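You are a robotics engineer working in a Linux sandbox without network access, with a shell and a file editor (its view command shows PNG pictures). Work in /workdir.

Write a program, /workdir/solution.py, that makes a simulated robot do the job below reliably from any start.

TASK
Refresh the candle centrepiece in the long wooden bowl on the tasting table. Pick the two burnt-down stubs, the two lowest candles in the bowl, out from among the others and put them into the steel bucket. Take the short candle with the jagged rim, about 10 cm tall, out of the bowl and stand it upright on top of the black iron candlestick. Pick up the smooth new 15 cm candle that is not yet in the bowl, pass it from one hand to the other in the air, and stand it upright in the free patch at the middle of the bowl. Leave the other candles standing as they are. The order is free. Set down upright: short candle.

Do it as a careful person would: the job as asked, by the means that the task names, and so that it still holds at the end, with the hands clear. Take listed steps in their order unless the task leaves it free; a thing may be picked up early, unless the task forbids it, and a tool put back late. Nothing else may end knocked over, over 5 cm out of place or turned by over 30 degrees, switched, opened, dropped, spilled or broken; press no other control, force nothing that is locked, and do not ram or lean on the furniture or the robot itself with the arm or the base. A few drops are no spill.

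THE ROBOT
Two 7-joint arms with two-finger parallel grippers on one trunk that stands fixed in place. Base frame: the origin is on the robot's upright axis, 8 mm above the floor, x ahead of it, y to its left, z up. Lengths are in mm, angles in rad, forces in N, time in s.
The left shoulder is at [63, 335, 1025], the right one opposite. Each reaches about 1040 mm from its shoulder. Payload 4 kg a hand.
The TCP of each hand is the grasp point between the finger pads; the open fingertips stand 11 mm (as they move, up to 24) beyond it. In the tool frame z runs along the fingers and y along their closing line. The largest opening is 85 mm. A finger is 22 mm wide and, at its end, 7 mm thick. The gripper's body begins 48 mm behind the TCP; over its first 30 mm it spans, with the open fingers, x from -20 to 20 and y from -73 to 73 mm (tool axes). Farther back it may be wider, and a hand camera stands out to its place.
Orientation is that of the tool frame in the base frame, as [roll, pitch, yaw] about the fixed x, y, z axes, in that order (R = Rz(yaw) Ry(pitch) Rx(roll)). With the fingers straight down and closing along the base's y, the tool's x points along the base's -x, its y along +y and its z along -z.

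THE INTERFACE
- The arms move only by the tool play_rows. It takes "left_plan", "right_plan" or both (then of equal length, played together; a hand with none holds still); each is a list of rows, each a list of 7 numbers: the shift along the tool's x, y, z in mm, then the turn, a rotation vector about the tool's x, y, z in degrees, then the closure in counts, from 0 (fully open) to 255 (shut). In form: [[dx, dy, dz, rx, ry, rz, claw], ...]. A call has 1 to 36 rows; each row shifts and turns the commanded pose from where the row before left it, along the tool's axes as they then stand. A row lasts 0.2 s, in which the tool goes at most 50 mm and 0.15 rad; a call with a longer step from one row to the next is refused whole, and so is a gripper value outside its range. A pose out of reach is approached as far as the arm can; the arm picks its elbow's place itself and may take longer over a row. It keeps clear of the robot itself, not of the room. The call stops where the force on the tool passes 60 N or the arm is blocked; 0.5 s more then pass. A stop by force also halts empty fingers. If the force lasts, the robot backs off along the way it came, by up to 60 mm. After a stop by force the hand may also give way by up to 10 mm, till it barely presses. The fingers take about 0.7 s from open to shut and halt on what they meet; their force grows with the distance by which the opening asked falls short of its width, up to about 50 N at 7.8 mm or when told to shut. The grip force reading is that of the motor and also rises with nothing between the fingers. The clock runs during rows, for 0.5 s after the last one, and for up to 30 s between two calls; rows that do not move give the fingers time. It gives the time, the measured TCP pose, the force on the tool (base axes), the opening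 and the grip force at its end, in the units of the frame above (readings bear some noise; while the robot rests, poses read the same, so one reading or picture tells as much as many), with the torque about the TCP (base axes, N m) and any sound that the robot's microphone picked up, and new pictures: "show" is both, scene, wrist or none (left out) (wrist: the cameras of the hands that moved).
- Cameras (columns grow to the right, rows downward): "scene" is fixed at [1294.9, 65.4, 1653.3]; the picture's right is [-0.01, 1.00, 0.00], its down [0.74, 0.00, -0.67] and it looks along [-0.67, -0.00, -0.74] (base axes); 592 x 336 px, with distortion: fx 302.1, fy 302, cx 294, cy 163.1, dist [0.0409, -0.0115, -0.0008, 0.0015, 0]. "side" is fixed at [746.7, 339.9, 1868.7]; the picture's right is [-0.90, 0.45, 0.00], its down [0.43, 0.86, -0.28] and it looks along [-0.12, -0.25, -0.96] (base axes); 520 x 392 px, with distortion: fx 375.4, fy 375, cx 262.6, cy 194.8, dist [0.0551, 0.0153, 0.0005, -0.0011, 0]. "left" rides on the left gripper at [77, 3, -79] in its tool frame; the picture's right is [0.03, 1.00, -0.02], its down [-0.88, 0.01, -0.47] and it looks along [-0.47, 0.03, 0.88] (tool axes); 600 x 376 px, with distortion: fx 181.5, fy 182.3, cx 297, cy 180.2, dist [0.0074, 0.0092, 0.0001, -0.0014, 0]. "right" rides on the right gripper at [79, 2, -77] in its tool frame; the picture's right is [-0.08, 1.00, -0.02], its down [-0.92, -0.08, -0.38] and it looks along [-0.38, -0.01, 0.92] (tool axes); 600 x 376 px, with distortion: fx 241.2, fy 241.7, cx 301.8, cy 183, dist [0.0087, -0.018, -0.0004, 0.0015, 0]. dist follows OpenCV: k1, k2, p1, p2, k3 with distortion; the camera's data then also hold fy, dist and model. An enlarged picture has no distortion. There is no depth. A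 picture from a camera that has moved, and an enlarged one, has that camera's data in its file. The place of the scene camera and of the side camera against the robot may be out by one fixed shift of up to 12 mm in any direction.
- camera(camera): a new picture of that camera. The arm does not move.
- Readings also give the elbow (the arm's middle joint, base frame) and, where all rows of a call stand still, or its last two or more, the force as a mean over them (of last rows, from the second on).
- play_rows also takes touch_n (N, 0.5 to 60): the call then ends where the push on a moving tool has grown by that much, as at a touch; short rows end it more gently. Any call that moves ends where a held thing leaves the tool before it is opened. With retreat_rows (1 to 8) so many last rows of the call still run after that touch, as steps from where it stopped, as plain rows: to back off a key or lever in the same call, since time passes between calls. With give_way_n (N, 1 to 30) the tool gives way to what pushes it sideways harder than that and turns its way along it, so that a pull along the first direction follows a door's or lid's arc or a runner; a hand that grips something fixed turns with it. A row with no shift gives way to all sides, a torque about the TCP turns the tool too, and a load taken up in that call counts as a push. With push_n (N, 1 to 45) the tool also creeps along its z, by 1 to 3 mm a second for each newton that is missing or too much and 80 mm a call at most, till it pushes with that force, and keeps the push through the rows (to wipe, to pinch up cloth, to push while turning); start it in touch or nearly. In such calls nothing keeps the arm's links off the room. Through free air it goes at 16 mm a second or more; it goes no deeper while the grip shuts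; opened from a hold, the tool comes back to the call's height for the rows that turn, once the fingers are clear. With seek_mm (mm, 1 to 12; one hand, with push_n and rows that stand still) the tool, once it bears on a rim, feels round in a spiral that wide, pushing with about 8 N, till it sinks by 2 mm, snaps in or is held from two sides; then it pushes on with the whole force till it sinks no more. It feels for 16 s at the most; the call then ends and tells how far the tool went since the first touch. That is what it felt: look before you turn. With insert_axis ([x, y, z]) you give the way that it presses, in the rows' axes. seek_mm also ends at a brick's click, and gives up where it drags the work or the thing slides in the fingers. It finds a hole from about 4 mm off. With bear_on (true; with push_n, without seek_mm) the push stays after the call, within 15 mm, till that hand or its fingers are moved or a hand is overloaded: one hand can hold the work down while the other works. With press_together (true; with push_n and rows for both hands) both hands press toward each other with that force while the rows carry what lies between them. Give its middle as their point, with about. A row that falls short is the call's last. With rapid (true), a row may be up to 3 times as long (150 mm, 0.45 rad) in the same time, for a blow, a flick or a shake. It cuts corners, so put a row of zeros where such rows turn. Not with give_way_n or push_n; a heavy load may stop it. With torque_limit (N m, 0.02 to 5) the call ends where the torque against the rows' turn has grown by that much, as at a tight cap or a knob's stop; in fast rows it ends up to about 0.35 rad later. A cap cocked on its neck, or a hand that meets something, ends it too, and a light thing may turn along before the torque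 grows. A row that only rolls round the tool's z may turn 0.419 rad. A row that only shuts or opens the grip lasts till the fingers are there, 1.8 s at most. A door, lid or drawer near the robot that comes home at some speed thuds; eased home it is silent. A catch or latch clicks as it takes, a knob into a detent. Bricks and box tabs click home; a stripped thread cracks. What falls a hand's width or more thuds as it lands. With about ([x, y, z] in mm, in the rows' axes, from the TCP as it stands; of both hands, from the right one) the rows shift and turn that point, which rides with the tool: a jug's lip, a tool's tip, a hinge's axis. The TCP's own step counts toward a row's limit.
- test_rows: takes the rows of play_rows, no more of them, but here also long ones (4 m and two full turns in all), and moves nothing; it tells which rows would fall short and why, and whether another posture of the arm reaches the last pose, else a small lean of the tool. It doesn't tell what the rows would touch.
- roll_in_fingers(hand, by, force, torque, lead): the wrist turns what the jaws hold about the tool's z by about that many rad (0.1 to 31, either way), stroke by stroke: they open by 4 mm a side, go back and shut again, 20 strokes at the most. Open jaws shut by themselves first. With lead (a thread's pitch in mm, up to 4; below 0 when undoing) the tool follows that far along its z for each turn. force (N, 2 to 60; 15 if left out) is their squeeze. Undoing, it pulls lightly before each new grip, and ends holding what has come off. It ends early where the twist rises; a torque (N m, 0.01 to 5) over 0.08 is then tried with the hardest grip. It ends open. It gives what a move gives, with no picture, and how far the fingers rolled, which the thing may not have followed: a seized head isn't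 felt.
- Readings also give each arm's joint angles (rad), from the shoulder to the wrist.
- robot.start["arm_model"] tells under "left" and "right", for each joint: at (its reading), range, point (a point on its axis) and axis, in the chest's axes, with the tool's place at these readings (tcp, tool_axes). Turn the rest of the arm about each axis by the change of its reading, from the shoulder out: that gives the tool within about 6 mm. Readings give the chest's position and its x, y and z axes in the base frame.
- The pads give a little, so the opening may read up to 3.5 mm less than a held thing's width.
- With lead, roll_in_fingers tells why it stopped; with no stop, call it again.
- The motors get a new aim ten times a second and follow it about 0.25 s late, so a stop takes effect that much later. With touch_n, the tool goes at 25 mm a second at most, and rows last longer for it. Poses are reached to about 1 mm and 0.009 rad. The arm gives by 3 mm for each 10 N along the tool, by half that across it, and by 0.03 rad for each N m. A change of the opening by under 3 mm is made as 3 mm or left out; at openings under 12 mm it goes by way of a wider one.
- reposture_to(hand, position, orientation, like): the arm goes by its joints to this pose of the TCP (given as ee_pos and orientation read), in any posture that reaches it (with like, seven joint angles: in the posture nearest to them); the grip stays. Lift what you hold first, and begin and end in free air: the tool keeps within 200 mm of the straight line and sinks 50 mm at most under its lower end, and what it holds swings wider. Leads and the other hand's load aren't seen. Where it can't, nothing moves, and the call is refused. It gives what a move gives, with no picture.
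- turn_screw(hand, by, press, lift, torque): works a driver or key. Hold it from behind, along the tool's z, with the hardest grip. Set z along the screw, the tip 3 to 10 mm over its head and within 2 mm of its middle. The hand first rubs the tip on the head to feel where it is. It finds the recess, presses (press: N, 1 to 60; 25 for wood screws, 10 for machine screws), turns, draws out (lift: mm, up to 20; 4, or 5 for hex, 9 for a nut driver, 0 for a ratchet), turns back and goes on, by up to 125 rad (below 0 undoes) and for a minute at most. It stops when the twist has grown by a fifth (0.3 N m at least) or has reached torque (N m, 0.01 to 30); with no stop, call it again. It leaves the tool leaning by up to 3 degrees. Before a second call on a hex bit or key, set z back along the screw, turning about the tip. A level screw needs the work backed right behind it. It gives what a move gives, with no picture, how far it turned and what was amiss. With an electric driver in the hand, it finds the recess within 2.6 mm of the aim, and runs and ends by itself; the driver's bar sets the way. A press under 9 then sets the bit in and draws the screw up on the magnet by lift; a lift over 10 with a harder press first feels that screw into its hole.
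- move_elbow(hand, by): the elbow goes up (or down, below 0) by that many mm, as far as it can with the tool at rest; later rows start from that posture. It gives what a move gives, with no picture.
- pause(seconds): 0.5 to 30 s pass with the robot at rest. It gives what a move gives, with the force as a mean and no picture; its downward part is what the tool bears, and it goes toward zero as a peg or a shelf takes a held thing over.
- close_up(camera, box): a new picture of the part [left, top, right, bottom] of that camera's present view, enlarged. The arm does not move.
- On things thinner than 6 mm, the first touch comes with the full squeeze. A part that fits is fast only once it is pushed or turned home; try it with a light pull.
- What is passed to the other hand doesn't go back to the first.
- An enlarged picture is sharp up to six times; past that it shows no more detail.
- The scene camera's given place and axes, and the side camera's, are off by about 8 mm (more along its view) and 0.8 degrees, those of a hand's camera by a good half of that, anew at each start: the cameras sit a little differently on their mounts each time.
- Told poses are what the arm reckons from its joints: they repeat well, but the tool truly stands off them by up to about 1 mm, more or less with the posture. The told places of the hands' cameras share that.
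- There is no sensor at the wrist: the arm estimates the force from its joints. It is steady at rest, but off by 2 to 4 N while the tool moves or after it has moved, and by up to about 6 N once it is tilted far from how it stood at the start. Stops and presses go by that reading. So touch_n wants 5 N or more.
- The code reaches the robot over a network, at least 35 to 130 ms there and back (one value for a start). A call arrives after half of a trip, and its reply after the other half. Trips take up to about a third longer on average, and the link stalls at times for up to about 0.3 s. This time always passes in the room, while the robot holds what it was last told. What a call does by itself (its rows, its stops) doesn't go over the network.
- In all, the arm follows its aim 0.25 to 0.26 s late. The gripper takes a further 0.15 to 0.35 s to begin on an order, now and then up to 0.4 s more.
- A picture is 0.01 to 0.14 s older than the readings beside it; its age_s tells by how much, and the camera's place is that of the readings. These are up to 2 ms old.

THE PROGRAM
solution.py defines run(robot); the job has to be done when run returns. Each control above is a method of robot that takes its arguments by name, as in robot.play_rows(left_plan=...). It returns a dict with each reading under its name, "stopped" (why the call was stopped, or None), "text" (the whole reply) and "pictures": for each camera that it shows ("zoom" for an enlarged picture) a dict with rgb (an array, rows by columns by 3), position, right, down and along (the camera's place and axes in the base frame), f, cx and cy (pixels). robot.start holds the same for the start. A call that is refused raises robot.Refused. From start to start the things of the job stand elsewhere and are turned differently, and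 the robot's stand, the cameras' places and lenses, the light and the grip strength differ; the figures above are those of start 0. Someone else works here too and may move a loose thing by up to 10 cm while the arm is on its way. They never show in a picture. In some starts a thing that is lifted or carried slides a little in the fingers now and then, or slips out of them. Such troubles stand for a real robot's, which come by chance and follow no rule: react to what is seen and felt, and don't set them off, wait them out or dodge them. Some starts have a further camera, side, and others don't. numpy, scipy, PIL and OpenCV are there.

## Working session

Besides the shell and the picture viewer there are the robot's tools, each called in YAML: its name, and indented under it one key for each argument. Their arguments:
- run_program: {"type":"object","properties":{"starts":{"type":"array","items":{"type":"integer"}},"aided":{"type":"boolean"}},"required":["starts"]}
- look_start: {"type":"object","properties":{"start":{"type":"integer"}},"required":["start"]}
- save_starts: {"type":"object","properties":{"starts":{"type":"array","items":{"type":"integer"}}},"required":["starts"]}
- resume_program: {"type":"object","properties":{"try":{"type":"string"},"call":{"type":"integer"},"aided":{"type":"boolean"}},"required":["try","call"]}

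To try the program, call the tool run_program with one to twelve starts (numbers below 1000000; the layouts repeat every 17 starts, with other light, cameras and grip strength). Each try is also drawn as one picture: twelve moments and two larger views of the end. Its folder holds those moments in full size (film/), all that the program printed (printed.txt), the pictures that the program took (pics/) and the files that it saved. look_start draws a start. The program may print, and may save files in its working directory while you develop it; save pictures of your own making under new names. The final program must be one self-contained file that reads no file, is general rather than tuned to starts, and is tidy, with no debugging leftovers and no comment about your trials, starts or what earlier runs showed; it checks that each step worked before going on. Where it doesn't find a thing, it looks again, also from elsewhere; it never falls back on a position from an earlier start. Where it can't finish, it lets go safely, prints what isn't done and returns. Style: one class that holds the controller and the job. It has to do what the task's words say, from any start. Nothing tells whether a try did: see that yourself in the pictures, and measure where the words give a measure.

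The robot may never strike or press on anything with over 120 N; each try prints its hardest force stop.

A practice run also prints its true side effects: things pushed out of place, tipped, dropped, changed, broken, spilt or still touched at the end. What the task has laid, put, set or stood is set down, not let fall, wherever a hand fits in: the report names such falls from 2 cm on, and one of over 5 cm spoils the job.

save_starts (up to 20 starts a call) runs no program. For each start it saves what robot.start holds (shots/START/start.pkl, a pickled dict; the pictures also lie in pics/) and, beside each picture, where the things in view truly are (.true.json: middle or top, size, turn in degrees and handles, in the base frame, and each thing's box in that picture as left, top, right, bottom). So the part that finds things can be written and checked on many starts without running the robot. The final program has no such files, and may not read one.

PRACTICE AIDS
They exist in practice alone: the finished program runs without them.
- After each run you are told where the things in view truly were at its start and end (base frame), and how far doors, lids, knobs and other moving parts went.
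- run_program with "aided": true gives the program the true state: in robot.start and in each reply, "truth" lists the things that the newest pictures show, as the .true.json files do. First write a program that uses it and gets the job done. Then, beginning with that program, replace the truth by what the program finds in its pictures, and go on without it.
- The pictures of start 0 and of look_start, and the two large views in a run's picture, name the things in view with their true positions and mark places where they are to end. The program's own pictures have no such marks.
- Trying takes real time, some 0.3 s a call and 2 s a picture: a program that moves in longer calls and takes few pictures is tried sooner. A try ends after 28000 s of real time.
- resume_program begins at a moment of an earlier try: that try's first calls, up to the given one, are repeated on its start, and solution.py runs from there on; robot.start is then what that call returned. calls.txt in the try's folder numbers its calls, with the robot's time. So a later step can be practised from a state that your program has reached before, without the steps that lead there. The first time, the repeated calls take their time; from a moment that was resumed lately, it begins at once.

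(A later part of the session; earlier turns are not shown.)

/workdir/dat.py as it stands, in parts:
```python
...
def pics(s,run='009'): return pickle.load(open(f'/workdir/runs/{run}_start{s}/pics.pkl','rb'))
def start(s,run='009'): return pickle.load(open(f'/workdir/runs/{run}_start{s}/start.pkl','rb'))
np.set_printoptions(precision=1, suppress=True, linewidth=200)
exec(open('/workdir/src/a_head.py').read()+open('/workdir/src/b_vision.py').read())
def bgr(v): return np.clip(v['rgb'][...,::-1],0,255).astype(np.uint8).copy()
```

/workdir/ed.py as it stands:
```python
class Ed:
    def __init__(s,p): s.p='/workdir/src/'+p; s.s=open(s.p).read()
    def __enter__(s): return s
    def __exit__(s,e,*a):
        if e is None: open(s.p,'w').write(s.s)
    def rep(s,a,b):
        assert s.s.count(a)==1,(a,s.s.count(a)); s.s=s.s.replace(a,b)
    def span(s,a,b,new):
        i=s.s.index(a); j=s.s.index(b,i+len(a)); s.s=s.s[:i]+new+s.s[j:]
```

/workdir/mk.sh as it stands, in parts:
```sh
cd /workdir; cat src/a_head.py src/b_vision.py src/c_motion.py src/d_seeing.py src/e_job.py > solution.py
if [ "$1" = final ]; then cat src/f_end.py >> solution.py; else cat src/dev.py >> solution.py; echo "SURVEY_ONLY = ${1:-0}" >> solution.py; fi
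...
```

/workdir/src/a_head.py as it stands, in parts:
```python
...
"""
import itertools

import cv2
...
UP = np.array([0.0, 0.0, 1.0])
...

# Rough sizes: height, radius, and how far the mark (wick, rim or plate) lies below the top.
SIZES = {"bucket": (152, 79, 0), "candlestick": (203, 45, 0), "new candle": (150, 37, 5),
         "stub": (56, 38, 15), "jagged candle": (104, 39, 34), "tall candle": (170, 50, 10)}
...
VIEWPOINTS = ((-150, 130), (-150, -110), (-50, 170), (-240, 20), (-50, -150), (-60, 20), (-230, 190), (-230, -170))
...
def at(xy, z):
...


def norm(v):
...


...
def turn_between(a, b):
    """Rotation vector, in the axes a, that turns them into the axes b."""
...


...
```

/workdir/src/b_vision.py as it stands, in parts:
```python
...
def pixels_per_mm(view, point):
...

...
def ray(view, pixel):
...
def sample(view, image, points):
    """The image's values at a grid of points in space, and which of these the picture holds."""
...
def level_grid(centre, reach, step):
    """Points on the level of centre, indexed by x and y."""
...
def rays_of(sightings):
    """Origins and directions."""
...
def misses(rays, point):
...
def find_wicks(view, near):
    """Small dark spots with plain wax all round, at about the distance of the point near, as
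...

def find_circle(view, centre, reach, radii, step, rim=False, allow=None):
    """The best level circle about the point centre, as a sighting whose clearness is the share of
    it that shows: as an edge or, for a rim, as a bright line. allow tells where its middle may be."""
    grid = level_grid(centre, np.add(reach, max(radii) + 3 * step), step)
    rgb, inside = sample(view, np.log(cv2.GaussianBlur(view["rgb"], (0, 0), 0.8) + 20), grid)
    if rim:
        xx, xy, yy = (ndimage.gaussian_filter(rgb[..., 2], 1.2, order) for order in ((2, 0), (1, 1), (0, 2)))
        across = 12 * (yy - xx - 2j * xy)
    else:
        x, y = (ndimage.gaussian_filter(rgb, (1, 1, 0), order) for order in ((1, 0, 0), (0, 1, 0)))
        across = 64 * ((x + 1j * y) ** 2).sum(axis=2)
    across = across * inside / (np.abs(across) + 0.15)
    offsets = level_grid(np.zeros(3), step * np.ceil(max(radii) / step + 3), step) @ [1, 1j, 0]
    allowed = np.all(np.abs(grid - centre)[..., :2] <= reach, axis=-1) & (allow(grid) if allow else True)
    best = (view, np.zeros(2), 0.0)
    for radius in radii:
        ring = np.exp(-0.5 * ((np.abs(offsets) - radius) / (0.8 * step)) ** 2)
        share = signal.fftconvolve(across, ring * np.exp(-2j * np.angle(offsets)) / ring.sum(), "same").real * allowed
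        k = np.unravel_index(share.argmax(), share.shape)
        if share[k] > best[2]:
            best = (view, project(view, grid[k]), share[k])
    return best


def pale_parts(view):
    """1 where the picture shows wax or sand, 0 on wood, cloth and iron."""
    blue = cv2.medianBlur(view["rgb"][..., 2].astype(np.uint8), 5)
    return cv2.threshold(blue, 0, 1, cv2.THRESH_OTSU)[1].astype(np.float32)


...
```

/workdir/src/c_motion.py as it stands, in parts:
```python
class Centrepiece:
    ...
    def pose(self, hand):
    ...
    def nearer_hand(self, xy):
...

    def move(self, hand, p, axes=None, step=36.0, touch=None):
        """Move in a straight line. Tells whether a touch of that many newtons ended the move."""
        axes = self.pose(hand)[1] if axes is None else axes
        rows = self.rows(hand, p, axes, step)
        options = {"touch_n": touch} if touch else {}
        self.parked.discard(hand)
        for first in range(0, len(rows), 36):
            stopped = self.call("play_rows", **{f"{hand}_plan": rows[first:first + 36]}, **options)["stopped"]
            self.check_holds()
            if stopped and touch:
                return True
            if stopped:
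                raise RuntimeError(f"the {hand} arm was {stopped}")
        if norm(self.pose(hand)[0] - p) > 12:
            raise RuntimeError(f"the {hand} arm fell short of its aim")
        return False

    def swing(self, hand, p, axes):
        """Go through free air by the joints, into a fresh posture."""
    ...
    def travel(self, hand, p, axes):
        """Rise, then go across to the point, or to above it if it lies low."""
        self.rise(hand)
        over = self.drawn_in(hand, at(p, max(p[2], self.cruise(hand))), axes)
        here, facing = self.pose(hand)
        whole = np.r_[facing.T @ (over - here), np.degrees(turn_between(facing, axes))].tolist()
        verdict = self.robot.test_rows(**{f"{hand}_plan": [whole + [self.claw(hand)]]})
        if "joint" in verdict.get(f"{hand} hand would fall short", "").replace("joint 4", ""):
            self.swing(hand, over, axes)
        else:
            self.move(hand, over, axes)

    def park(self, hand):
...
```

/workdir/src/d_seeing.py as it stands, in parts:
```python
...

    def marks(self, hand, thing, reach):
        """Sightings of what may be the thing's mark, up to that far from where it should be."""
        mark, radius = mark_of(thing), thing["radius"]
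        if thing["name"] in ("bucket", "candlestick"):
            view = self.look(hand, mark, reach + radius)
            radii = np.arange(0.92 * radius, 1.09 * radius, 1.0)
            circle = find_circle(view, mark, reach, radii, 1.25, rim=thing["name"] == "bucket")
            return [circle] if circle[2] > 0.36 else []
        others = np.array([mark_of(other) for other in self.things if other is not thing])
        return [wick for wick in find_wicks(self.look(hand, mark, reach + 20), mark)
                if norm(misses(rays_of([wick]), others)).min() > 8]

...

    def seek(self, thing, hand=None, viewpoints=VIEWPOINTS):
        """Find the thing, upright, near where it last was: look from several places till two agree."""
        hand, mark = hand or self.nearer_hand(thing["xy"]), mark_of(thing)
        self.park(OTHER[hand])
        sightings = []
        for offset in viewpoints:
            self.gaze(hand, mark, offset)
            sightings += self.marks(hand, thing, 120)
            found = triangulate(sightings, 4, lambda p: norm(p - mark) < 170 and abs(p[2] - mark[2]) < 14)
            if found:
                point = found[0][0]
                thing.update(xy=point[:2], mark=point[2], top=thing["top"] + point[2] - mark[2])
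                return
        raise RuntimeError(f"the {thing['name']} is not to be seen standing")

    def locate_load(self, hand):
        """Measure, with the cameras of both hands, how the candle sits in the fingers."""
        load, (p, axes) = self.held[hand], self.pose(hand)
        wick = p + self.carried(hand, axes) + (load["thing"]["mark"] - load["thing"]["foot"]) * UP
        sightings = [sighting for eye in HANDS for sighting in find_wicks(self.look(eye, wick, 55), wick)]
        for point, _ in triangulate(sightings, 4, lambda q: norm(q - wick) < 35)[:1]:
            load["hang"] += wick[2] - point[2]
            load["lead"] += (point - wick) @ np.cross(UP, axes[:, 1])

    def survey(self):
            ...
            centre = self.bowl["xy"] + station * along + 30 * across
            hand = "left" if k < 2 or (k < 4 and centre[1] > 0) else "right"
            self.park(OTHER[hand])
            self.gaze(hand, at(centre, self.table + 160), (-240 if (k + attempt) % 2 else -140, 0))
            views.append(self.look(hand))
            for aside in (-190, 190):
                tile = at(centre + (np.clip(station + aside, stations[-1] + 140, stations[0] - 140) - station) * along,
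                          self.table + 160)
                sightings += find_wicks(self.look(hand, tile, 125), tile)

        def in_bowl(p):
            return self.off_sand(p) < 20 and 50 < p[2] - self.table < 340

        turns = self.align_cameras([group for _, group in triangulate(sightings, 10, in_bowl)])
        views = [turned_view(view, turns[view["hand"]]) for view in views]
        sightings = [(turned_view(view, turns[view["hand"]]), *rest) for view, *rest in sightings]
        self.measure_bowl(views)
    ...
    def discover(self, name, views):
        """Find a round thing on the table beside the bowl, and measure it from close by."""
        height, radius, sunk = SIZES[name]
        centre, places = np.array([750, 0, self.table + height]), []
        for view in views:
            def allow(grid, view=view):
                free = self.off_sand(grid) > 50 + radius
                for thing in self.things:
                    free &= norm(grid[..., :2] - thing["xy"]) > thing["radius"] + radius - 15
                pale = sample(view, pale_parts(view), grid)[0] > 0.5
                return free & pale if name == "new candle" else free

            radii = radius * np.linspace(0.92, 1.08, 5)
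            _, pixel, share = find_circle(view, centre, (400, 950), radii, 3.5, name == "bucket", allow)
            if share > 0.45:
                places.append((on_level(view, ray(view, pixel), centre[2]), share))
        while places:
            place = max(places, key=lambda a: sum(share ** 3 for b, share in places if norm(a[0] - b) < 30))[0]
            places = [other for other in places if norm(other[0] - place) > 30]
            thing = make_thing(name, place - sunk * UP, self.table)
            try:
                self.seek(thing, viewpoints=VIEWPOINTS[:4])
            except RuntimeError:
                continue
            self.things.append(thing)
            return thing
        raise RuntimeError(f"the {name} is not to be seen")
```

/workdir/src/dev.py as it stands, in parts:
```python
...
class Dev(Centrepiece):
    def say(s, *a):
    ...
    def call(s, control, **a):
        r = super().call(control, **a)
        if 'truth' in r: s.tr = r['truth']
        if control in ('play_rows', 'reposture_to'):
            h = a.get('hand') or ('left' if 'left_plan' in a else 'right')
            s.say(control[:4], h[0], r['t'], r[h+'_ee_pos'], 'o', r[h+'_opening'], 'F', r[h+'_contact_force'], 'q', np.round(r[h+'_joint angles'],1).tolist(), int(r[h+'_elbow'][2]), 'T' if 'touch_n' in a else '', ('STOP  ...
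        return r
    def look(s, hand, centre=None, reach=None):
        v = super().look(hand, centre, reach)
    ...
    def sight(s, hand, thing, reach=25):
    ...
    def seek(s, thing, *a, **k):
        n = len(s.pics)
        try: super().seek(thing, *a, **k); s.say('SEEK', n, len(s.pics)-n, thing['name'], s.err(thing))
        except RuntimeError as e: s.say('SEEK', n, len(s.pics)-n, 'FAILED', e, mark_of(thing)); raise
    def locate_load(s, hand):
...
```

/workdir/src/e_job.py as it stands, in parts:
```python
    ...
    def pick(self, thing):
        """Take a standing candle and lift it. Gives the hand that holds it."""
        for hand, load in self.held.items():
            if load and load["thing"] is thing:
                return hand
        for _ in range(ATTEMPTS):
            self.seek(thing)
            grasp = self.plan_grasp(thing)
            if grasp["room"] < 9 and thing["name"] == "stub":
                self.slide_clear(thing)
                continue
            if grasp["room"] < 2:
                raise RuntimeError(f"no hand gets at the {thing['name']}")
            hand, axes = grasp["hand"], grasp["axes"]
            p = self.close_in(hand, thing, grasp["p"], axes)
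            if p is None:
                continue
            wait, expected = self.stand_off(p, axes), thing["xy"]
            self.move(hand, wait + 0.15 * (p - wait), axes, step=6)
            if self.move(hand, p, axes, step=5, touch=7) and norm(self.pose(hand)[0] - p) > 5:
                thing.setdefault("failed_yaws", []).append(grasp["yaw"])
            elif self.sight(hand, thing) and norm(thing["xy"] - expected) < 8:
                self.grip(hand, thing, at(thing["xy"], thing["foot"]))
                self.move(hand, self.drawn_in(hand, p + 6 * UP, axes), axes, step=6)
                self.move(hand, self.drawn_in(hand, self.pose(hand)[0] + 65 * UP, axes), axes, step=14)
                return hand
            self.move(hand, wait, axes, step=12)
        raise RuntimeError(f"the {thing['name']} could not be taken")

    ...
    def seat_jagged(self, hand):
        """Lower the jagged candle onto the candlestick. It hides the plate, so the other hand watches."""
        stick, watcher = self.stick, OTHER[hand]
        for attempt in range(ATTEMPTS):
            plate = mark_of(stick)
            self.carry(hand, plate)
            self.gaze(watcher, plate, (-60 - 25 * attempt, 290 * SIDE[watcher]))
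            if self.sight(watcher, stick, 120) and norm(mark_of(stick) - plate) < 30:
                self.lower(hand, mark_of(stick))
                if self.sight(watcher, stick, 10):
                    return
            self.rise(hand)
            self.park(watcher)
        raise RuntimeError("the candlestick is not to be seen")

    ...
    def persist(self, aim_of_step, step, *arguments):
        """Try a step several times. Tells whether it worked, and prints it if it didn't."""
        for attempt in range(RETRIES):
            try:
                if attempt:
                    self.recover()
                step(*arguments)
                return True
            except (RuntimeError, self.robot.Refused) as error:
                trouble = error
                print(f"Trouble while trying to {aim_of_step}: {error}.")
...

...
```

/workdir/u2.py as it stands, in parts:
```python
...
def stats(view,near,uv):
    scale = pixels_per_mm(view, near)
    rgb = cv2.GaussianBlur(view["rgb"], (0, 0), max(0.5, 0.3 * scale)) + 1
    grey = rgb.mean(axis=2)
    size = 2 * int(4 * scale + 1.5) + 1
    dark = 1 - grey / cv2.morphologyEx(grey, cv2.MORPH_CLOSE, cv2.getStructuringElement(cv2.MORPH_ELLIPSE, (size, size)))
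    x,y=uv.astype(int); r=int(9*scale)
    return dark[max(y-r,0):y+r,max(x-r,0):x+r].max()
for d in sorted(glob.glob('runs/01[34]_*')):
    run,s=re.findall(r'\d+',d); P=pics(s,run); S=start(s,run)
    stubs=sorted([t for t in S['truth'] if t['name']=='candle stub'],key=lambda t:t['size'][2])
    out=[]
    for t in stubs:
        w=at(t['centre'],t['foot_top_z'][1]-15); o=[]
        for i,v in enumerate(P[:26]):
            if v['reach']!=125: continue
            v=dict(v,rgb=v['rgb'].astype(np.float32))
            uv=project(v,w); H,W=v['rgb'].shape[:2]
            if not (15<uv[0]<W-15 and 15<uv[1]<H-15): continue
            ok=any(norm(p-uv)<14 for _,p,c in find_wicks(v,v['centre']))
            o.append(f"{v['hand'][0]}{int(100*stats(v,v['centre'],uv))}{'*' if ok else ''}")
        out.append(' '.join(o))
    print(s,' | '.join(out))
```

View /workdir/v/a.png

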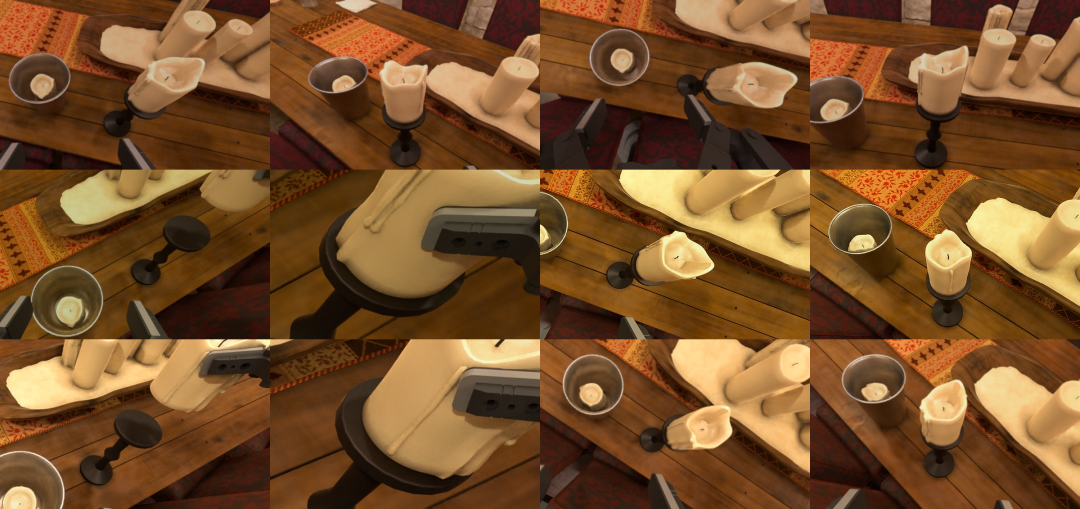

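```bash
cd /workdir && python3 - <<'EOF'
from ed import Ed
with Ed('a_head.py') as e:
    e.rep("import itertools\n","import contextlib\nimport itertools\n")
    e.rep("\n# Rough sizes","FAINT, CLEAR = 0.02, 0.36      # clearness of a spot that may be a wick, and of one that is\n\n# Rough sizes")
with Ed('b_vision.py') as e:
    e.span('    scale = pixels_per_mm(view, near)\n','def find_circle(','''    scale = pixels_per_mm(view, near)
    rgb = cv2.GaussianBlur(view["rgb"], (0, 0), max(0.5, 0.3 * scale)) + 1
    grey = rgb.mean(axis=2)
    disc = cv2.getStructuringElement(cv2.MORPH_ELLIPSE, (2 * int(4 * scale + 1.5) + 1,) * 2)
    dark = 1 - grey / cv2.morphologyEx(grey, cv2.MORPH_CLOSE, disc)
    labels, _ = ndimage.label(dark > 0.18, np.ones((3, 3)))
    turn = np.linspace(0, 2 * np.pi, 32, endpoint=False)
    rings = scale * np.array([8, 11, 14])[:, None, None] * np.stack([np.cos(turn), np.sin(turn)], axis=-1)
    bright, found = np.percentile(grey, 99), []
    for label, box in enumerate(ndimage.find_objects(labels), 1):
        spot = np.where(labels[box] == label, dark[box], 0)
        spot[spot < 0.6 * spot.max()] = 0
        length, area = np.ptp(np.argwhere(spot), axis=0).max() / scale, spot.sum() / scale ** 2
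        if spot.max() > 0.24 and length < 25 and area > 0.5:
            centre = np.add(ndimage.center_of_mass(spot), [box[0].start, box[1].start])[::-1]
            around = cv2.remap(rgb, (centre + rings).astype(np.float32), None, cv2.INTER_LINEAR).reshape(-1, 3) + 1
            low, high = np.percentile(around.mean(axis=1), [6, 94])
            red, _, blue = np.median(around, axis=0)
            waxen = 0.28 < blue / red < 0.85 or (red > 245 and blue > 0.5 * red)  # a bright top may burn out
            clear = np.log(low / grey[box][spot > 0].min() * low / high)
            if clear > FAINT and low > 0.42 * bright and waxen:
                found.append((view, centre, clear))
    return found


''')
    e.rep('def pale_parts(view):','''def shows_wax(view, centre, reach):
    """Whether a good part of the level square about centre is much brighter than the picture."""
    red, _ = sample(view, view["rgb"][..., 0], level_grid(centre, reach, 2))
    return np.percentile(red, 80) > 1.4 * np.median(view["rgb"][..., 0])


def pale_parts(view):''')
with Ed('d_seeing.py') as e:
    e.rep('''    def marks(self''','''    def wicks(self, hand, centre, reach):
        """Sightings of wicks about a point. A faint spot counts only if a closer picture shows it clearly."""
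        spots = sorted(find_wicks(self.look(hand, centre, reach), centre), key=lambda spot: -spot[2])
        faint = [spot for spot in spots if spot[2] < CLEAR and reach > 60]
        for view, pixel, _ in faint[:3]:
            point = view["origin"] + ray(view, pixel) * norm(centre - view["origin"])
            closer = find_wicks(self.look(hand, point, 40), point)
            spots += [spot for spot in closer if norm(misses(rays_of([spot]), point))[0] < 4]
        return [spot for spot in spots if spot[2] >= CLEAR]

    def marks(self''')
    e.rep('''        return [wick for wick in find_wicks(self.look(hand, mark, reach + 20), mark)
                if norm(''','''        return [wick for wick in self.wicks(hand, mark, reach + 20) if norm(''')
    e.rep('find_wicks(self.look(eye, wick, 55), wick)','self.wicks(eye, wick, 55)')
    e.rep('find_wicks(self.look(hand, tile, 125), tile)','self.wicks(hand, tile, 125)')
    e.rep('''    def seek(self''','''    def unmoved(self, hand, thing):
        """Whether the thing is seen where it should be."""
        xy, seen = thing["xy"], self.sight(hand, thing, 12)
        thing["xy"] = xy
        return seen

    def seek(self''')
    e.rep('''    def locate_load(self''','''    def seek_with_neighbours(self, thing):
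        """Find the thing, and also any candle close to it that is no longer where it was."""
        hand = self.nearer_hand(thing["xy"])
        self.seek(thing, hand)
        for other in self.things:
            close = other is not thing and norm(other["xy"] - thing["xy"]) < 190
            if close and not self.unmoved(hand, other):
                with contextlib.suppress(LookupError):
                    self.seek(other, hand, VIEWPOINTS[:3])

    def locate_load(self''')
    e.rep('''raise RuntimeError(f"the {thing['name']} is not to be seen standing")''','''raise LookupError(f"the {thing['name']} is not to be seen standing")''')
    e.rep('''            except RuntimeError:
                continue''','''            except LookupError:
                continue''')
with Ed('c_motion.py') as e:
    e.rep('''        if "joint" in verdict.get(f"{hand} hand would fall short", "").replace("joint 4", ""):
            self.swing(hand, over, axes)
        else:
            self.move(hand, over, axes)
''','''        if "joint" not in verdict.get(f"{hand} hand would fall short", "").replace("joint 4", ""):
            self.move(hand, over, axes, tolerance=np.inf)
        here, facing = self.pose(hand)
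        if norm(here - over) > 12 or norm(turn_between(facing, axes)) > 0.1:
            self.swing(hand, over, axes)
''')
    e.rep("step=36.0, touch=None):","step=36.0, touch=None, tolerance=12.0):")
    e.rep("- p) > 12:","- p) > tolerance:")
with Ed('e_job.py') as e:
    e.rep("            self.seek(thing)\n            grasp","            self.seek_with_neighbours(thing)\n            grasp")
    e.rep("self.sight(watcher, stick, 10)","self.unmoved(watcher, stick)")
    e.rep("except (RuntimeError, self.robot.Refused)","except (RuntimeError, LookupError, self.robot.Refused)")
with Ed('dev.py') as e:
    e.rep("except RuntimeError as e: s.say('SEEK'","except (RuntimeError, LookupError) as e: s.say('SEEK'")
    e.rep("        return r\n    def look","        if control == 'play_rows' and 'short' in r['text']: s.say('SHORT', [l for l in r['text'].splitlines() if 'short' in l])\n        return r\n    def look")
EOF
cat > u12.py <<'EOF'
from dat import *
import glob,re
pos=[];neg=[]
for d in sorted(glob.glob('runs/01[456]_*')):
    run,s=re.findall(r'\d+',d); P=pics(s,run); S=start(s,run); b=[t for t in S['truth'] if 'spit' in t['name']][0]; c=at(b['centre'],b['foot_top_z'][1]-60)
    for i,v in enumerate(P):
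        if v['reach']==110 or (v['reach']==199 and i<30):
            v=dict(v,rgb=v['rgb'].astype(np.float32)); cc=c if v['reach']==110 else c+60*UP
            o=[]
            for ch in (0,1):
                red,_=sample(v,v['rgb'][...,ch],level_grid(cc,40,2)); o.append(np.percentile(red,80)/np.median(v['rgb'][...,ch]))
            (pos if v['reach']==110 else neg).append(o)
np.set_printoptions(precision=2)
for a in (pos,neg): print(len(a),np.percentile(a,(0,5,50,95,100),axis=0).T)
EOF
python3 u12.py; python3 u2.py | grep -E "^(104|108|16|21) "
```

```text
49 [[1.31 1.92 2.12 2.57 2.68]
 [1.49 2.36 2.74 3.18 3.23]]
20 [[0.86 0.92 1.09 1.24 1.24]
 [1.15 1.21 1.43 1.62 1.66]]
16 l51* l53* l56* r48* r2 | l55* l56* l59* r50*
21 l67* l62* l70* r48* r2 | l79* l79* l75* r49*
104 l41* l39* l45* r4 r1 | l38* l37* l51* r56*
108 l59* l58* l60* r43* r1 | l65* l70* l70* r43* r50*
```

```bash
cd /workdir && ls && wc -l src/*.py && cat mk.sh && cat src/a_head.py src/e_job.py
```

```text
an.py
dat.py
dump.py
e1.py
e2.py
e3.py
e4.py
ed.py
lay.py
lg.sh
lib.py
mk.sh
mont.py
mount009.pkl
pics
pk.py
runs
shots
solution.py
src
src_old1
src_old2
start0
t1.py
t10.py
t11.py
t12.py
t13.py
t14.py
t2.py
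t3.py
t4.py
t5.py
t6.py
t7.py
t8.py
t9.py
u1.py
u10.py
u11.py
u12.py
u2.py
u3.py
u4.py
u5.py
u6.py
u7.py
u8.py
u9.py
v
wk.npy
xcore.py
   94 src/a_head.py
   69 src/aided.py
  203 src/b_vision.py
  232 src/c_motion.py
  204 src/d_seeing.py
   59 src/dev.py
  363 src/e_job.py
    4 src/f_end.py
   32 src/fast.py
   22 src/stress.py
 1282 total
cd /workdir; cat src/a_head.py src/b_vision.py src/c_motion.py src/d_seeing.py src/e_job.py > solution.py
if [ "$1" = final ]; then cat src/f_end.py >> solution.py; else cat src/dev.py >> solution.py; echo "SURVEY_ONLY = ${1:-0}" >> solution.py; fi
python3 -c "import solution" && wc -l solution.py
"""Refresh the candle centrepiece on the tasting table.

Lengths are in mm and in the base frame. Tool angles are in degrees: yaw is where the fingers
point seen from above, pitch is how far they point below the level.
"""
import contextlib
import itertools

import cv2
import numpy as np
from scipy import ndimage, optimize, signal
from scipy.spatial.transform import Rotation

HANDS = ("left", "right")
SIDE = {"left": 1.0, "right": -1.0}
OTHER = {"left": "right", "right": "left"}
UP = np.array([0.0, 0.0, 1.0])

WIDE = 85.0                    # largest opening of the fingers
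NARROW = 28.0                  # opening with which they go over a stub's rim
PINCH = 10.0                   # opening that holds the rim and can't squeeze it out
STRETCH = 10.0                 # the arm stays this far short of being straight
ARM_MASSES = (1.98, 2.0, 1.04)  # kg, the arm's weight shared out to elbow, wrist and TCP
SHOULDER_MOMENT = 3580.0       # kg mm that the shoulder holds up
WAX_MASS = 0.0052              # kg for each mm of a heavy candle's height
KNUCKLE_DEPTH = 28.0           # the TCP goes this deep into the bucket: the knuckles would jam below
FAINT, CLEAR = 0.02, 0.36      # clearness of a spot that may be a wick, and of one that is

# Rough sizes: height, radius, and how far the mark (wick, rim or plate) lies below the top.
SIZES = {"bucket": (152, 79, 0), "candlestick": (203, 45, 0), "new candle": (150, 37, 5),
         "stub": (56, 38, 15), "jagged candle": (104, 39, 34), "tall candle": (170, 50, 10)}
# Places to look from, measured from the thing that is looked for.
VIEWPOINTS = ((-150, 130), (-150, -110), (-50, 170), (-240, 20), (-50, -150), (-60, 20), (-230, 190), (-230, -170))
ATTEMPTS = 6                   # approaches to a thing within one try of a step
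RETRIES = 4                    # tries of a step


def aim(yaw, pitch, roll=0.0):
    """Tool axes with the hand camera on top, then rolled about the fingers."""
    a, b = np.radians([yaw, pitch])
    z = np.array([np.cos(b) * np.cos(a), np.cos(b) * np.sin(a), -np.sin(b)])
    x = np.array([np.sin(b) * np.cos(a), np.sin(b) * np.sin(a), np.cos(b)])
    y = np.array([np.sin(a), -np.cos(a), 0.0])
    c, s = np.cos(np.radians(roll)), np.sin(np.radians(roll))
    return np.column_stack([c * x + s * y, c * y - s * x, z])


def at(xy, z):
    return np.array([xy[0], xy[1], z], float)


def norm(v):
    return np.linalg.norm(v, axis=-1)


def capped(v, length):
    return v * length / max(norm(v), length)


def turn_between(a, b):
    """Rotation vector, in the axes a, that turns them into the axes b."""
    return Rotation.from_matrix(a.T @ b).as_rotvec()


def make_thing(name, mark, foot):
    """An upright cylinder that stands at the height foot and has its mark at that point."""
    _, radius, sunk = SIZES[name]
    return {"name": name, "xy": mark[:2], "radius": radius, "foot": foot, "top": mark[2] + sunk, "mark": mark[2]}


def mark_of(thing):
    return at(thing["xy"], thing["mark"])


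def stand_at(thing, foot):
    lift = foot[2] - thing["foot"]
    thing.update(xy=foot[:2], foot=foot[2], top=thing["top"] + lift, mark=thing["mark"] + lift)


def hand_spheres(opening):
    """The gripper, its camera and the wrist as spheres (x, y, z, radius) in the tool frame."""
    half, shut = opening / 2, 1 - opening / WIDE
    out = 13 * np.sin(shut * np.pi / 2)
    front, rear = np.array([half + 25, out - 47]), np.array([62 - 6 * shut ** 2, 24 * shut - 95])
    finger = [(7, half + 3.5, out + z, 4) for z in (7, -3)]
    finger += [(5, half + 6.5, out + z, 6) for z in (-10, -22, -34)]
    finger += [(7, *(front + k * (rear - front)), 7) for k in np.linspace(0, 1, 5)]
    finger += [(8, 18, -62, 12), (4, 24, -88, 20)]
    parts = [(sx * x, sy * y, z, r) for x, y, z, r in finger for sx in (-1, 1) for sy in (-1, 1)]
    parts += [(0, 0, z, 39) for z in np.linspace(-120, -310, 9)]
    parts += [(82, 0, -102, 23), (-41, 0, -102, 17), (-41, 0, -120, 17)]
    parts += [(58, y, -158, 21) for y in (-28, 0, 28)]
    return np.array(parts, float)

    # ---- planning ----

    def stand_off(self, p, axes):
        """Where the hand waits and looks before it goes in to p."""
        return p - 72 * axes[..., 2] + 12 * UP

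    def bucket_axes(self, hand):
        """The steepest tool axes with which this hand gets over the bucket, and their pitch."""
        bucket = self.bucket
        for pitch in (89, 85, 80, 75, 70, 65, 60):
            axes = aim(self.bearing(hand, bucket["xy"]), pitch)
            if self.slack(hand, at(bucket["xy"], bucket["top"] + 85), axes) >= 0:
                return axes, pitch
        return None, 0

    def hold_of(self, thing):
        """How a candle is taken: the height on its axis, how far that lies beyond the TCP, the
        pitches allowed and the best one, and for each hand that may do it, a handicap."""
        if thing is self.new and self.passed:
            return (thing["top"] + thing["foot"]) / 2, 3, (16,), 16, {self.taker: 0}
        if thing is self.new:
            return thing["top"] - 24, 4, range(18, 51, 4), 46, {OTHER[self.taker]: 0}
        if thing is self.jagged:
            seat = at(self.stick["xy"], self.stick["top"] + 90)
            hands = {h: 0 for h in HANDS if self.slack(h, seat, aim(self.bearing(h, seat), 27)) > 0}
            return thing["foot"] + 60, 6, (18, 21, 24, 27), 24, hands
        steepest = {hand: self.bucket_axes(hand)[1] for hand in HANDS}
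        hands = {hand: 0.6 * (89 - pitch) for hand, pitch in steepest.items() if pitch}
        return thing["top"] - 20, 7, range(26, 67, 4), 58, hands

    def plan_grasp(self, thing, xy=None, yaw_step=4):
        """The grasp with the most room, of a candle where it stands or where it might stand."""
        xy = thing["xy"] if xy is None else xy
        height, lead, pitches, best_pitch, hands = self.hold_of(thing)
        best = {"score": -np.inf, "room": -np.inf}
        for hand, handicap in hands.items():
            ahead = self.bearing(hand, xy)
            angles = np.array(list(itertools.product(range(-40, 41, yaw_step), pitches)))
            axes = np.array([aim(ahead + yaw, pitch) for yaw, pitch in angles])
            p = at(xy, height) - lead * axes[..., 2]
            ok = self.slack(hand, p + 30 * UP, axes) >= 0
            ok &= self.slack(hand, p, axes) >= 0
            if not ok.any():
                continue
            angles, axes, p = angles[ok], axes[ok], p[ok]
            wait = self.stand_off(p, axes)
            way = (p, (p + wait) / 2, wait, self.drawn_in(hand, p + 100 * UP, axes))
            room = np.min([self.clearance(hand, q, axes, WIDE, thing) for q in way], axis=0)
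            score = (np.minimum(room, 16) + 0.25 * np.minimum(room, 40) - handicap
                     - 0.08 * np.abs(angles[:, 0]) - 0.12 * np.abs(angles[:, 1] - best_pitch))
            for failed in thing.get("failed_yaws", []):
                score -= 5 * (np.abs(ahead + angles[:, 0] - failed) < 12)
            k = np.argmax(score)
            if score[k] > best["score"]:
                best = {"score": score[k], "room": room[k], "hand": hand, "p": p[k], "axes": axes[k],
                        "yaw": ahead + angles[k, 0], "pitch": angles[k, 1], "lead": lead}
        return best

    def plan_slide(self, stub):
        """A place on the sand, in free line from the stub, where the open hand fits round it."""
        best, best_score = None, -np.inf
        others = [thing for thing in self.things if thing is not stub]
        for way, angle in itertools.product((45, 75, 105), np.radians(np.arange(80, 281, 12))):
            xy = stub["xy"] + way * np.array([np.cos(angle), np.sin(angle)])
            line = np.linspace(stub["xy"], xy, 8)[2:]
            gap = min(norm(line - other["xy"]).min() - other["radius"] for other in others) - stub["radius"]
            if gap > 8 and self.off_sand(xy) < -stub["radius"] - 28:
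                score = self.plan_grasp(stub, xy, yaw_step=10)["score"] + 0.2 * min(gap, 25) - 0.02 * way
                if score > best_score:
                    best, best_score = xy, score
        if best is None:
            raise RuntimeError(f"there is no free place to slide the {stub['name']} to")
        return best

    def plan_pinch(self, stub, goal):
        """A hold on the stub's rim, with the upper finger in its hollow, to draw it to the goal by.
        The offset is the TCP's from the middle of the stub's top."""
        best = {"score": -np.inf, "room": -np.inf}
        for hand in HANDS:
            ahead = self.bearing(hand, stub["xy"])
            angles = np.array(list(itertools.product(range(-39, 40, 3), range(24, 61, 3), (-35, -20, 20, 35))))
            axes = np.array([aim(ahead + yaw, pitch, roll) for yaw, pitch, roll in angles])
            outward = np.sign(angles[:, 2:]) * axes[..., 1] * [1, 1, 0]
            offset = (stub["radius"] - 7) * outward / norm(outward)[:, None] - 22 * UP - axes @ [-11, 0, 22]
            ok = self.slack(hand, at(stub["xy"], stub["top"]) + offset, axes) >= 0
            if not ok.any():
                continue
            angles, axes, offset = angles[ok], axes[ok], offset[ok]
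            way = [(at(xy, stub["top"]) + offset, NARROW) for xy in np.linspace(stub["xy"], goal, 4)]
            way.append((self.stand_off(way[0][0] + 38 * UP, axes), WIDE))
            room = np.min([self.clearance(hand, p, axes, opening, stub) for p, opening in way], axis=0)
            firm = (angles[:, 1] >= 39) & (np.abs(angles[:, 2]) <= 20)
            score = np.minimum(room, 12) + 2 * np.minimum(room, 4) + np.abs(angles) @ [-0.04, 0.3, -0.15] + 2 * firm
            k = np.argmax(score)
            if score[k] > best["score"]:
                best = {"score": score[k], "room": room[k], "hand": hand, "axes": axes[k], "offset": offset[k],
                        "firm": firm[k]}
        if best["room"] < 0:
            raise RuntimeError("no hand gets at the stub")
        return best

    def free_patch(self):
        """The point of the bowl's middle part that is farthest from the candles."""
        bowl = self.bowl
        line = bowl["xy"] + np.arange(-130, 131, 2)[:, None] * bowl["axes"][:, 1] - 10 * bowl["axes"][:, 0]
        gaps = [norm(line - thing["xy"]) - thing["radius"] for thing in self.things if thing is not self.new]
        return at(line[np.argmax(np.min(gaps, axis=0))], bowl["sand"])

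    def free_spot(self, hand):
        """The place, on the table's strip before the bowl or in the bowl's middle, where the hand
        has most room to leave its candle."""
        load, along = self.held[hand], self.bowl["axes"][:, 1]
        strip = [at(self.stick["xy"] + way * along, self.table) for way in range(-600, 601, 20)]
        spots = np.array(strip + [self.free_patch()])
        axes = np.array([aim(self.bearing(hand, spot), load["pitch"]) for spot in spots])
        p = spots + load["hang"] * UP
        room = np.minimum(self.clearance(hand, p, axes, WIDE, load["thing"]), 30 + self.slack(hand, p, axes))
        return spots[np.argmax(np.minimum(room, 30) - 0.02 * np.abs(p[:, 1] - self.shoulder[hand][1]))]

    # ---- taking and setting down ----

    def close_in(self, hand, thing, p, axes):
        """Go to the stand-off of p and look at the thing. Gives p corrected by what is seen, or
        None if the thing is no longer where the move was planned for."""
        expected, wait = thing["xy"], self.stand_off(p, axes)
        self.park(OTHER[hand])
        self.travel(hand, wait, axes)
        if self.sight(hand, thing, 110) and norm(thing["xy"] - expected) > 15:
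            return None
        if self.move(hand, wait, axes, step=5, touch=12) and norm(self.pose(hand)[0] - wait) > 10:
            return None
        if self.sight(hand, thing) and norm(thing["xy"] - expected) < 10:
            return p + at(thing["xy"] - expected, 0)
        return None

    def slide_clear(self, stub):
        """Draw a hemmed-in stub away from the tall candles: with a flat or slanting hold, by too
        short a way to tip it over."""
        goal = self.plan_slide(stub)
        pinch = self.plan_pinch(stub, goal)
        hand, axes, offset = pinch["hand"], pinch["axes"], pinch["offset"]
        if not pinch["firm"]:
            goal = stub["xy"] + capped(goal - stub["xy"], 35)
        over = self.close_in(hand, stub, at(stub["xy"], stub["top"] + 38) + offset, axes)
        if over is not None:
            self.fingers(hand, NARROW)
            self.move(hand, over, axes, step=12)
            self.move(hand, over - 38 * UP, axes, step=2.5, touch=9)
            self.fingers(hand, PINCH)
            self.move(hand, at(goal + offset[:2], self.pose(hand)[0][2] + 3), axes, step=5, touch=25)
            stub["xy"] = self.pose(hand)[0][:2] - offset[:2]
            self.fingers(hand, NARROW)
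            self.move(hand, self.pose(hand)[0] + 45 * UP, axes, step=10)
        self.rise(hand)
        self.fingers(hand, WIDE)

    def pick(self, thing):
        """Take a standing candle and lift it. Gives the hand that holds it."""
        for hand, load in self.held.items():
            if load and load["thing"] is thing:
                return hand
        for _ in range(ATTEMPTS):
            self.seek_with_neighbours(thing)
            grasp = self.plan_grasp(thing)
            if grasp["room"] < 9 and thing["name"] == "stub":
                self.slide_clear(thing)
                continue
            if grasp["room"] < 2:
                raise RuntimeError(f"no hand gets at the {thing['name']}")
            hand, axes = grasp["hand"], grasp["axes"]
            p = self.close_in(hand, thing, grasp["p"], axes)
            if p is None:
                continue
            wait, expected = self.stand_off(p, axes), thing["xy"]
            self.move(hand, wait + 0.15 * (p - wait), axes, step=6)
            if self.move(hand, p, axes, step=5, touch=7) and norm(self.pose(hand)[0] - p) > 5:
                thing.setdefault("failed_yaws", []).append(grasp["yaw"])
            elif self.sight(hand, thing) and norm(thing["xy"] - expected) < 8:
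                self.grip(hand, thing, at(thing["xy"], thing["foot"]))
                self.move(hand, self.drawn_in(hand, p + 6 * UP, axes), axes, step=6)
                self.move(hand, self.drawn_in(hand, self.pose(hand)[0] + 65 * UP, axes), axes, step=14)
                return hand
            self.move(hand, wait, axes, step=12)
        raise RuntimeError(f"the {thing['name']} could not be taken")

    def carry(self, hand, foot):
        """Bring the held candle upright over the point foot."""
        axes = aim(self.bearing(hand, foot), self.held[hand]["pitch"])
        self.travel(hand, foot - self.carried(hand, axes), axes)

    def lower(self, hand, foot):
        """Lower the held candle onto the point foot, till it is felt to stand."""
        axes = aim(self.bearing(hand, foot), self.held[hand]["pitch"])
        p = foot - self.carried(hand, axes)
        self.move(hand, self.drawn_in(hand, p + 40 * UP, axes), axes, step=20)
        self.move(hand, p + 25 * UP, axes, step=5, touch=9)
        if not self.move(hand, p - 20 * UP, axes, step=2.5, touch=7):
            raise RuntimeError(f"the {self.held[hand]['thing']['name']} met nothing to stand on")

    def let_go(self, hand, foot):
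        """Leave the held candle standing on the point foot."""
        stand_at(self.held[hand]["thing"], foot)
        self.ceiling = max(thing["top"] for thing in self.things)
        self.release(hand)
        p, axes = self.pose(hand)
        self.move(hand, p - 80 * axes[:, 2], step=12)
        self.rise(hand)

    # ---- the job ----

    def enter_bucket(self, hand):
        """Bring the held stub as deep into the bucket as the hand fits."""
        bucket = self.bucket
        for _ in range(ATTEMPTS):
            axes, _ = self.bucket_axes(hand)
            if axes is None:
                raise RuntimeError(f"the bucket is out of the {hand} hand's reach")
            self.travel(hand, mark_of(bucket), axes)
            self.move(hand, mark_of(bucket) - 85 * axes[:, 2], axes, step=24)
            if self.sight(hand, bucket):
                self.move(hand, mark_of(bucket) - 75 * axes[:, 2], axes, step=12)
                self.move(hand, mark_of(bucket) + KNUCKLE_DEPTH * axes[:, 2], axes, step=5, touch=6)
                if self.pose(hand)[0][2] < bucket["top"] - 5:
                    return
            self.seek(bucket, hand)
        raise RuntimeError("the stub does not go into the bucket")

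    def discard(self, stub):
        """Put a stub into the bucket."""
        hand = None
        if not stub.get("placed"):
            hand = self.pick(stub)
            self.enter_bucket(hand)
            mouth, (_, axes) = mark_of(self.bucket), self.pose(hand)
            stub["placed"] = True
            self.things = [thing for thing in self.things if thing is not stub]
            self.release(hand)
            self.move(hand, mouth + 10 * axes[:, 2], axes, step=6)
            self.fingers(hand, WIDE)
            self.move(hand, mouth - 85 * axes[:, 2], axes, step=15)
            self.look(hand, mouth - 60 * UP, 110)
        self.seek(self.bucket, hand)

    def hand_over(self, giver, taker):
        """Pass the new candle, upright, from one hand to the other above the table."""
        candle, load = self.new, self.held[giver]
        offered, taking = aim(-60 * SIDE[giver], load["pitch"]), aim(60 * SIDE[giver], 16)
        waist = (candle["top"] - candle["foot"]) / 2 * UP - 3 * taking[:, 2]
        self.park(taker)
        self.travel(giver, np.array([620, np.clip(candle["xy"][1], -120, 120), self.cruise(giver)]), offered)
        p, _ = self.pose(giver)
        self.swing(taker, p + self.carried(giver, offered) + waist - 150 * taking[:, 2] + 30 * UP, taking)
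        self.locate_load(giver)
        foot = p + self.carried(giver, offered)
        self.move(taker, foot + waist - 72 * taking[:, 2], taking, step=20)
        self.move(taker, foot + waist, taking, step=5, touch=7)
        if norm(self.pose(taker)[0] - foot - waist) > 6:
            self.move(taker, foot + waist - 120 * taking[:, 2], taking, step=15)
            raise RuntimeError("the taking hand did not get round the candle")
        self.grip(taker, candle, foot)
        self.release(giver)
        self.passed = True
        self.move(giver, self.drawn_in(giver, p - 100 * offered[:, 2], offered), offered, step=15)
        self.locate_load(taker)

    def confirm(self, candle, foot, tolerance):
        """Check that the candle stands upright on the point foot."""
        self.seek(candle)
        if norm(candle["xy"] - foot[:2]) > tolerance:
            candle["placed"] = False
            raise RuntimeError(f"the {candle['name']} stands off its place")

    def renew(self):
        """Stand the new candle in the bowl's middle, by way of the other hand."""
        candle, taker = self.new, self.taker
        if not self.passed:
            self.hand_over(self.pick(candle), taker)
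        if not candle.get("placed"):
            self.pick(candle)
            self.park(OTHER[taker])
            foot = self.free_patch()
            axes = aim(self.bearing(taker, foot), self.held[taker]["pitch"])
            p = foot - self.carried(taker, axes)
            foot += capped(self.drawn_in(taker, p, axes) - p, 36)
            self.carry(taker, foot)
            self.lower(taker, foot)
            candle["placed"] = True
            self.let_go(taker, foot)
        self.confirm(candle, self.free_patch(), 50)

    def seat_jagged(self, hand):
        """Lower the jagged candle onto the candlestick. It hides the plate, so the other hand watches."""
        stick, watcher = self.stick, OTHER[hand]
        for attempt in range(ATTEMPTS):
            plate = mark_of(stick)
            self.carry(hand, plate)
            self.gaze(watcher, plate, (-60 - 25 * attempt, 290 * SIDE[watcher]))
            if self.sight(watcher, stick, 120) and norm(mark_of(stick) - plate) < 30:
                self.lower(hand, mark_of(stick))
                if self.unmoved(watcher, stick):
                    return
            self.rise(hand)
            self.park(watcher)
        raise RuntimeError("the candlestick is not to be seen")

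    def mount_jagged(self):
        """Stand the jagged candle on the candlestick."""
        candle = self.jagged
        if not candle.get("placed"):
            hand = self.pick(candle)
            self.seat_jagged(hand)
            candle["placed"] = True
            self.let_go(hand, mark_of(self.stick))
        self.confirm(candle, mark_of(self.stick), 15)

    def recover(self):
        """Free both hands from whatever they are close to, an empty one first."""
        for hand in sorted(set(HANDS) - self.parked, key=lambda hand: bool(self.held[hand])):
            if self.asked[hand] > 0:
                self.move(hand, self.stand_off(*self.pose(hand)), step=12)
            self.rise(hand)
            if not self.held[hand]:
                self.fingers(hand, WIDE)
                self.park(hand)

    def put_aside(self):
        """Stand whatever is still held on a free spot."""
        for hand in HANDS:
            if self.held[hand]:
                foot = self.free_spot(hand)
                self.carry(hand, foot)
                self.lower(hand, foot)
                self.let_go(hand, foot)

    def persist(self, aim_of_step, step, *arguments):
        """Try a step several times. Tells whether it worked, and prints it if it didn't."""
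        for attempt in range(RETRIES):
            try:
                if attempt:
                    self.recover()
                step(*arguments)
                return True
            except (RuntimeError, LookupError, self.robot.Refused) as error:
                trouble = error
                print(f"Trouble while trying to {aim_of_step}: {error}.")
        print(f"NOT DONE: {aim_of_step} ({trouble}).")
        return False

    def run(self):
        if self.persist("find the candles, the bucket and the candlestick", self.survey):
            stubs = sorted(self.stubs, key=lambda stub: -self.plan_grasp(stub)["score"])
            steps = [("put the first stub into the bucket", self.discard, stubs[0]),
                     ("put the second stub into the bucket", self.discard, stubs[1]),
                     ("stand the new candle in the bowl's middle", self.renew),
                     ("stand the jagged candle on the candlestick", self.mount_jagged)]
            for step in steps:
                if self.persist(*step):
                    print(f"Done: {step[0]}.")
                elif not (self.persist("free the hands", self.recover)
                          and self.persist("put the held candle aside", self.put_aside)):
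                    print("NOT DONE: the rest of the job.")
                    return
        self.persist("take the hands clear", self.recover)
```

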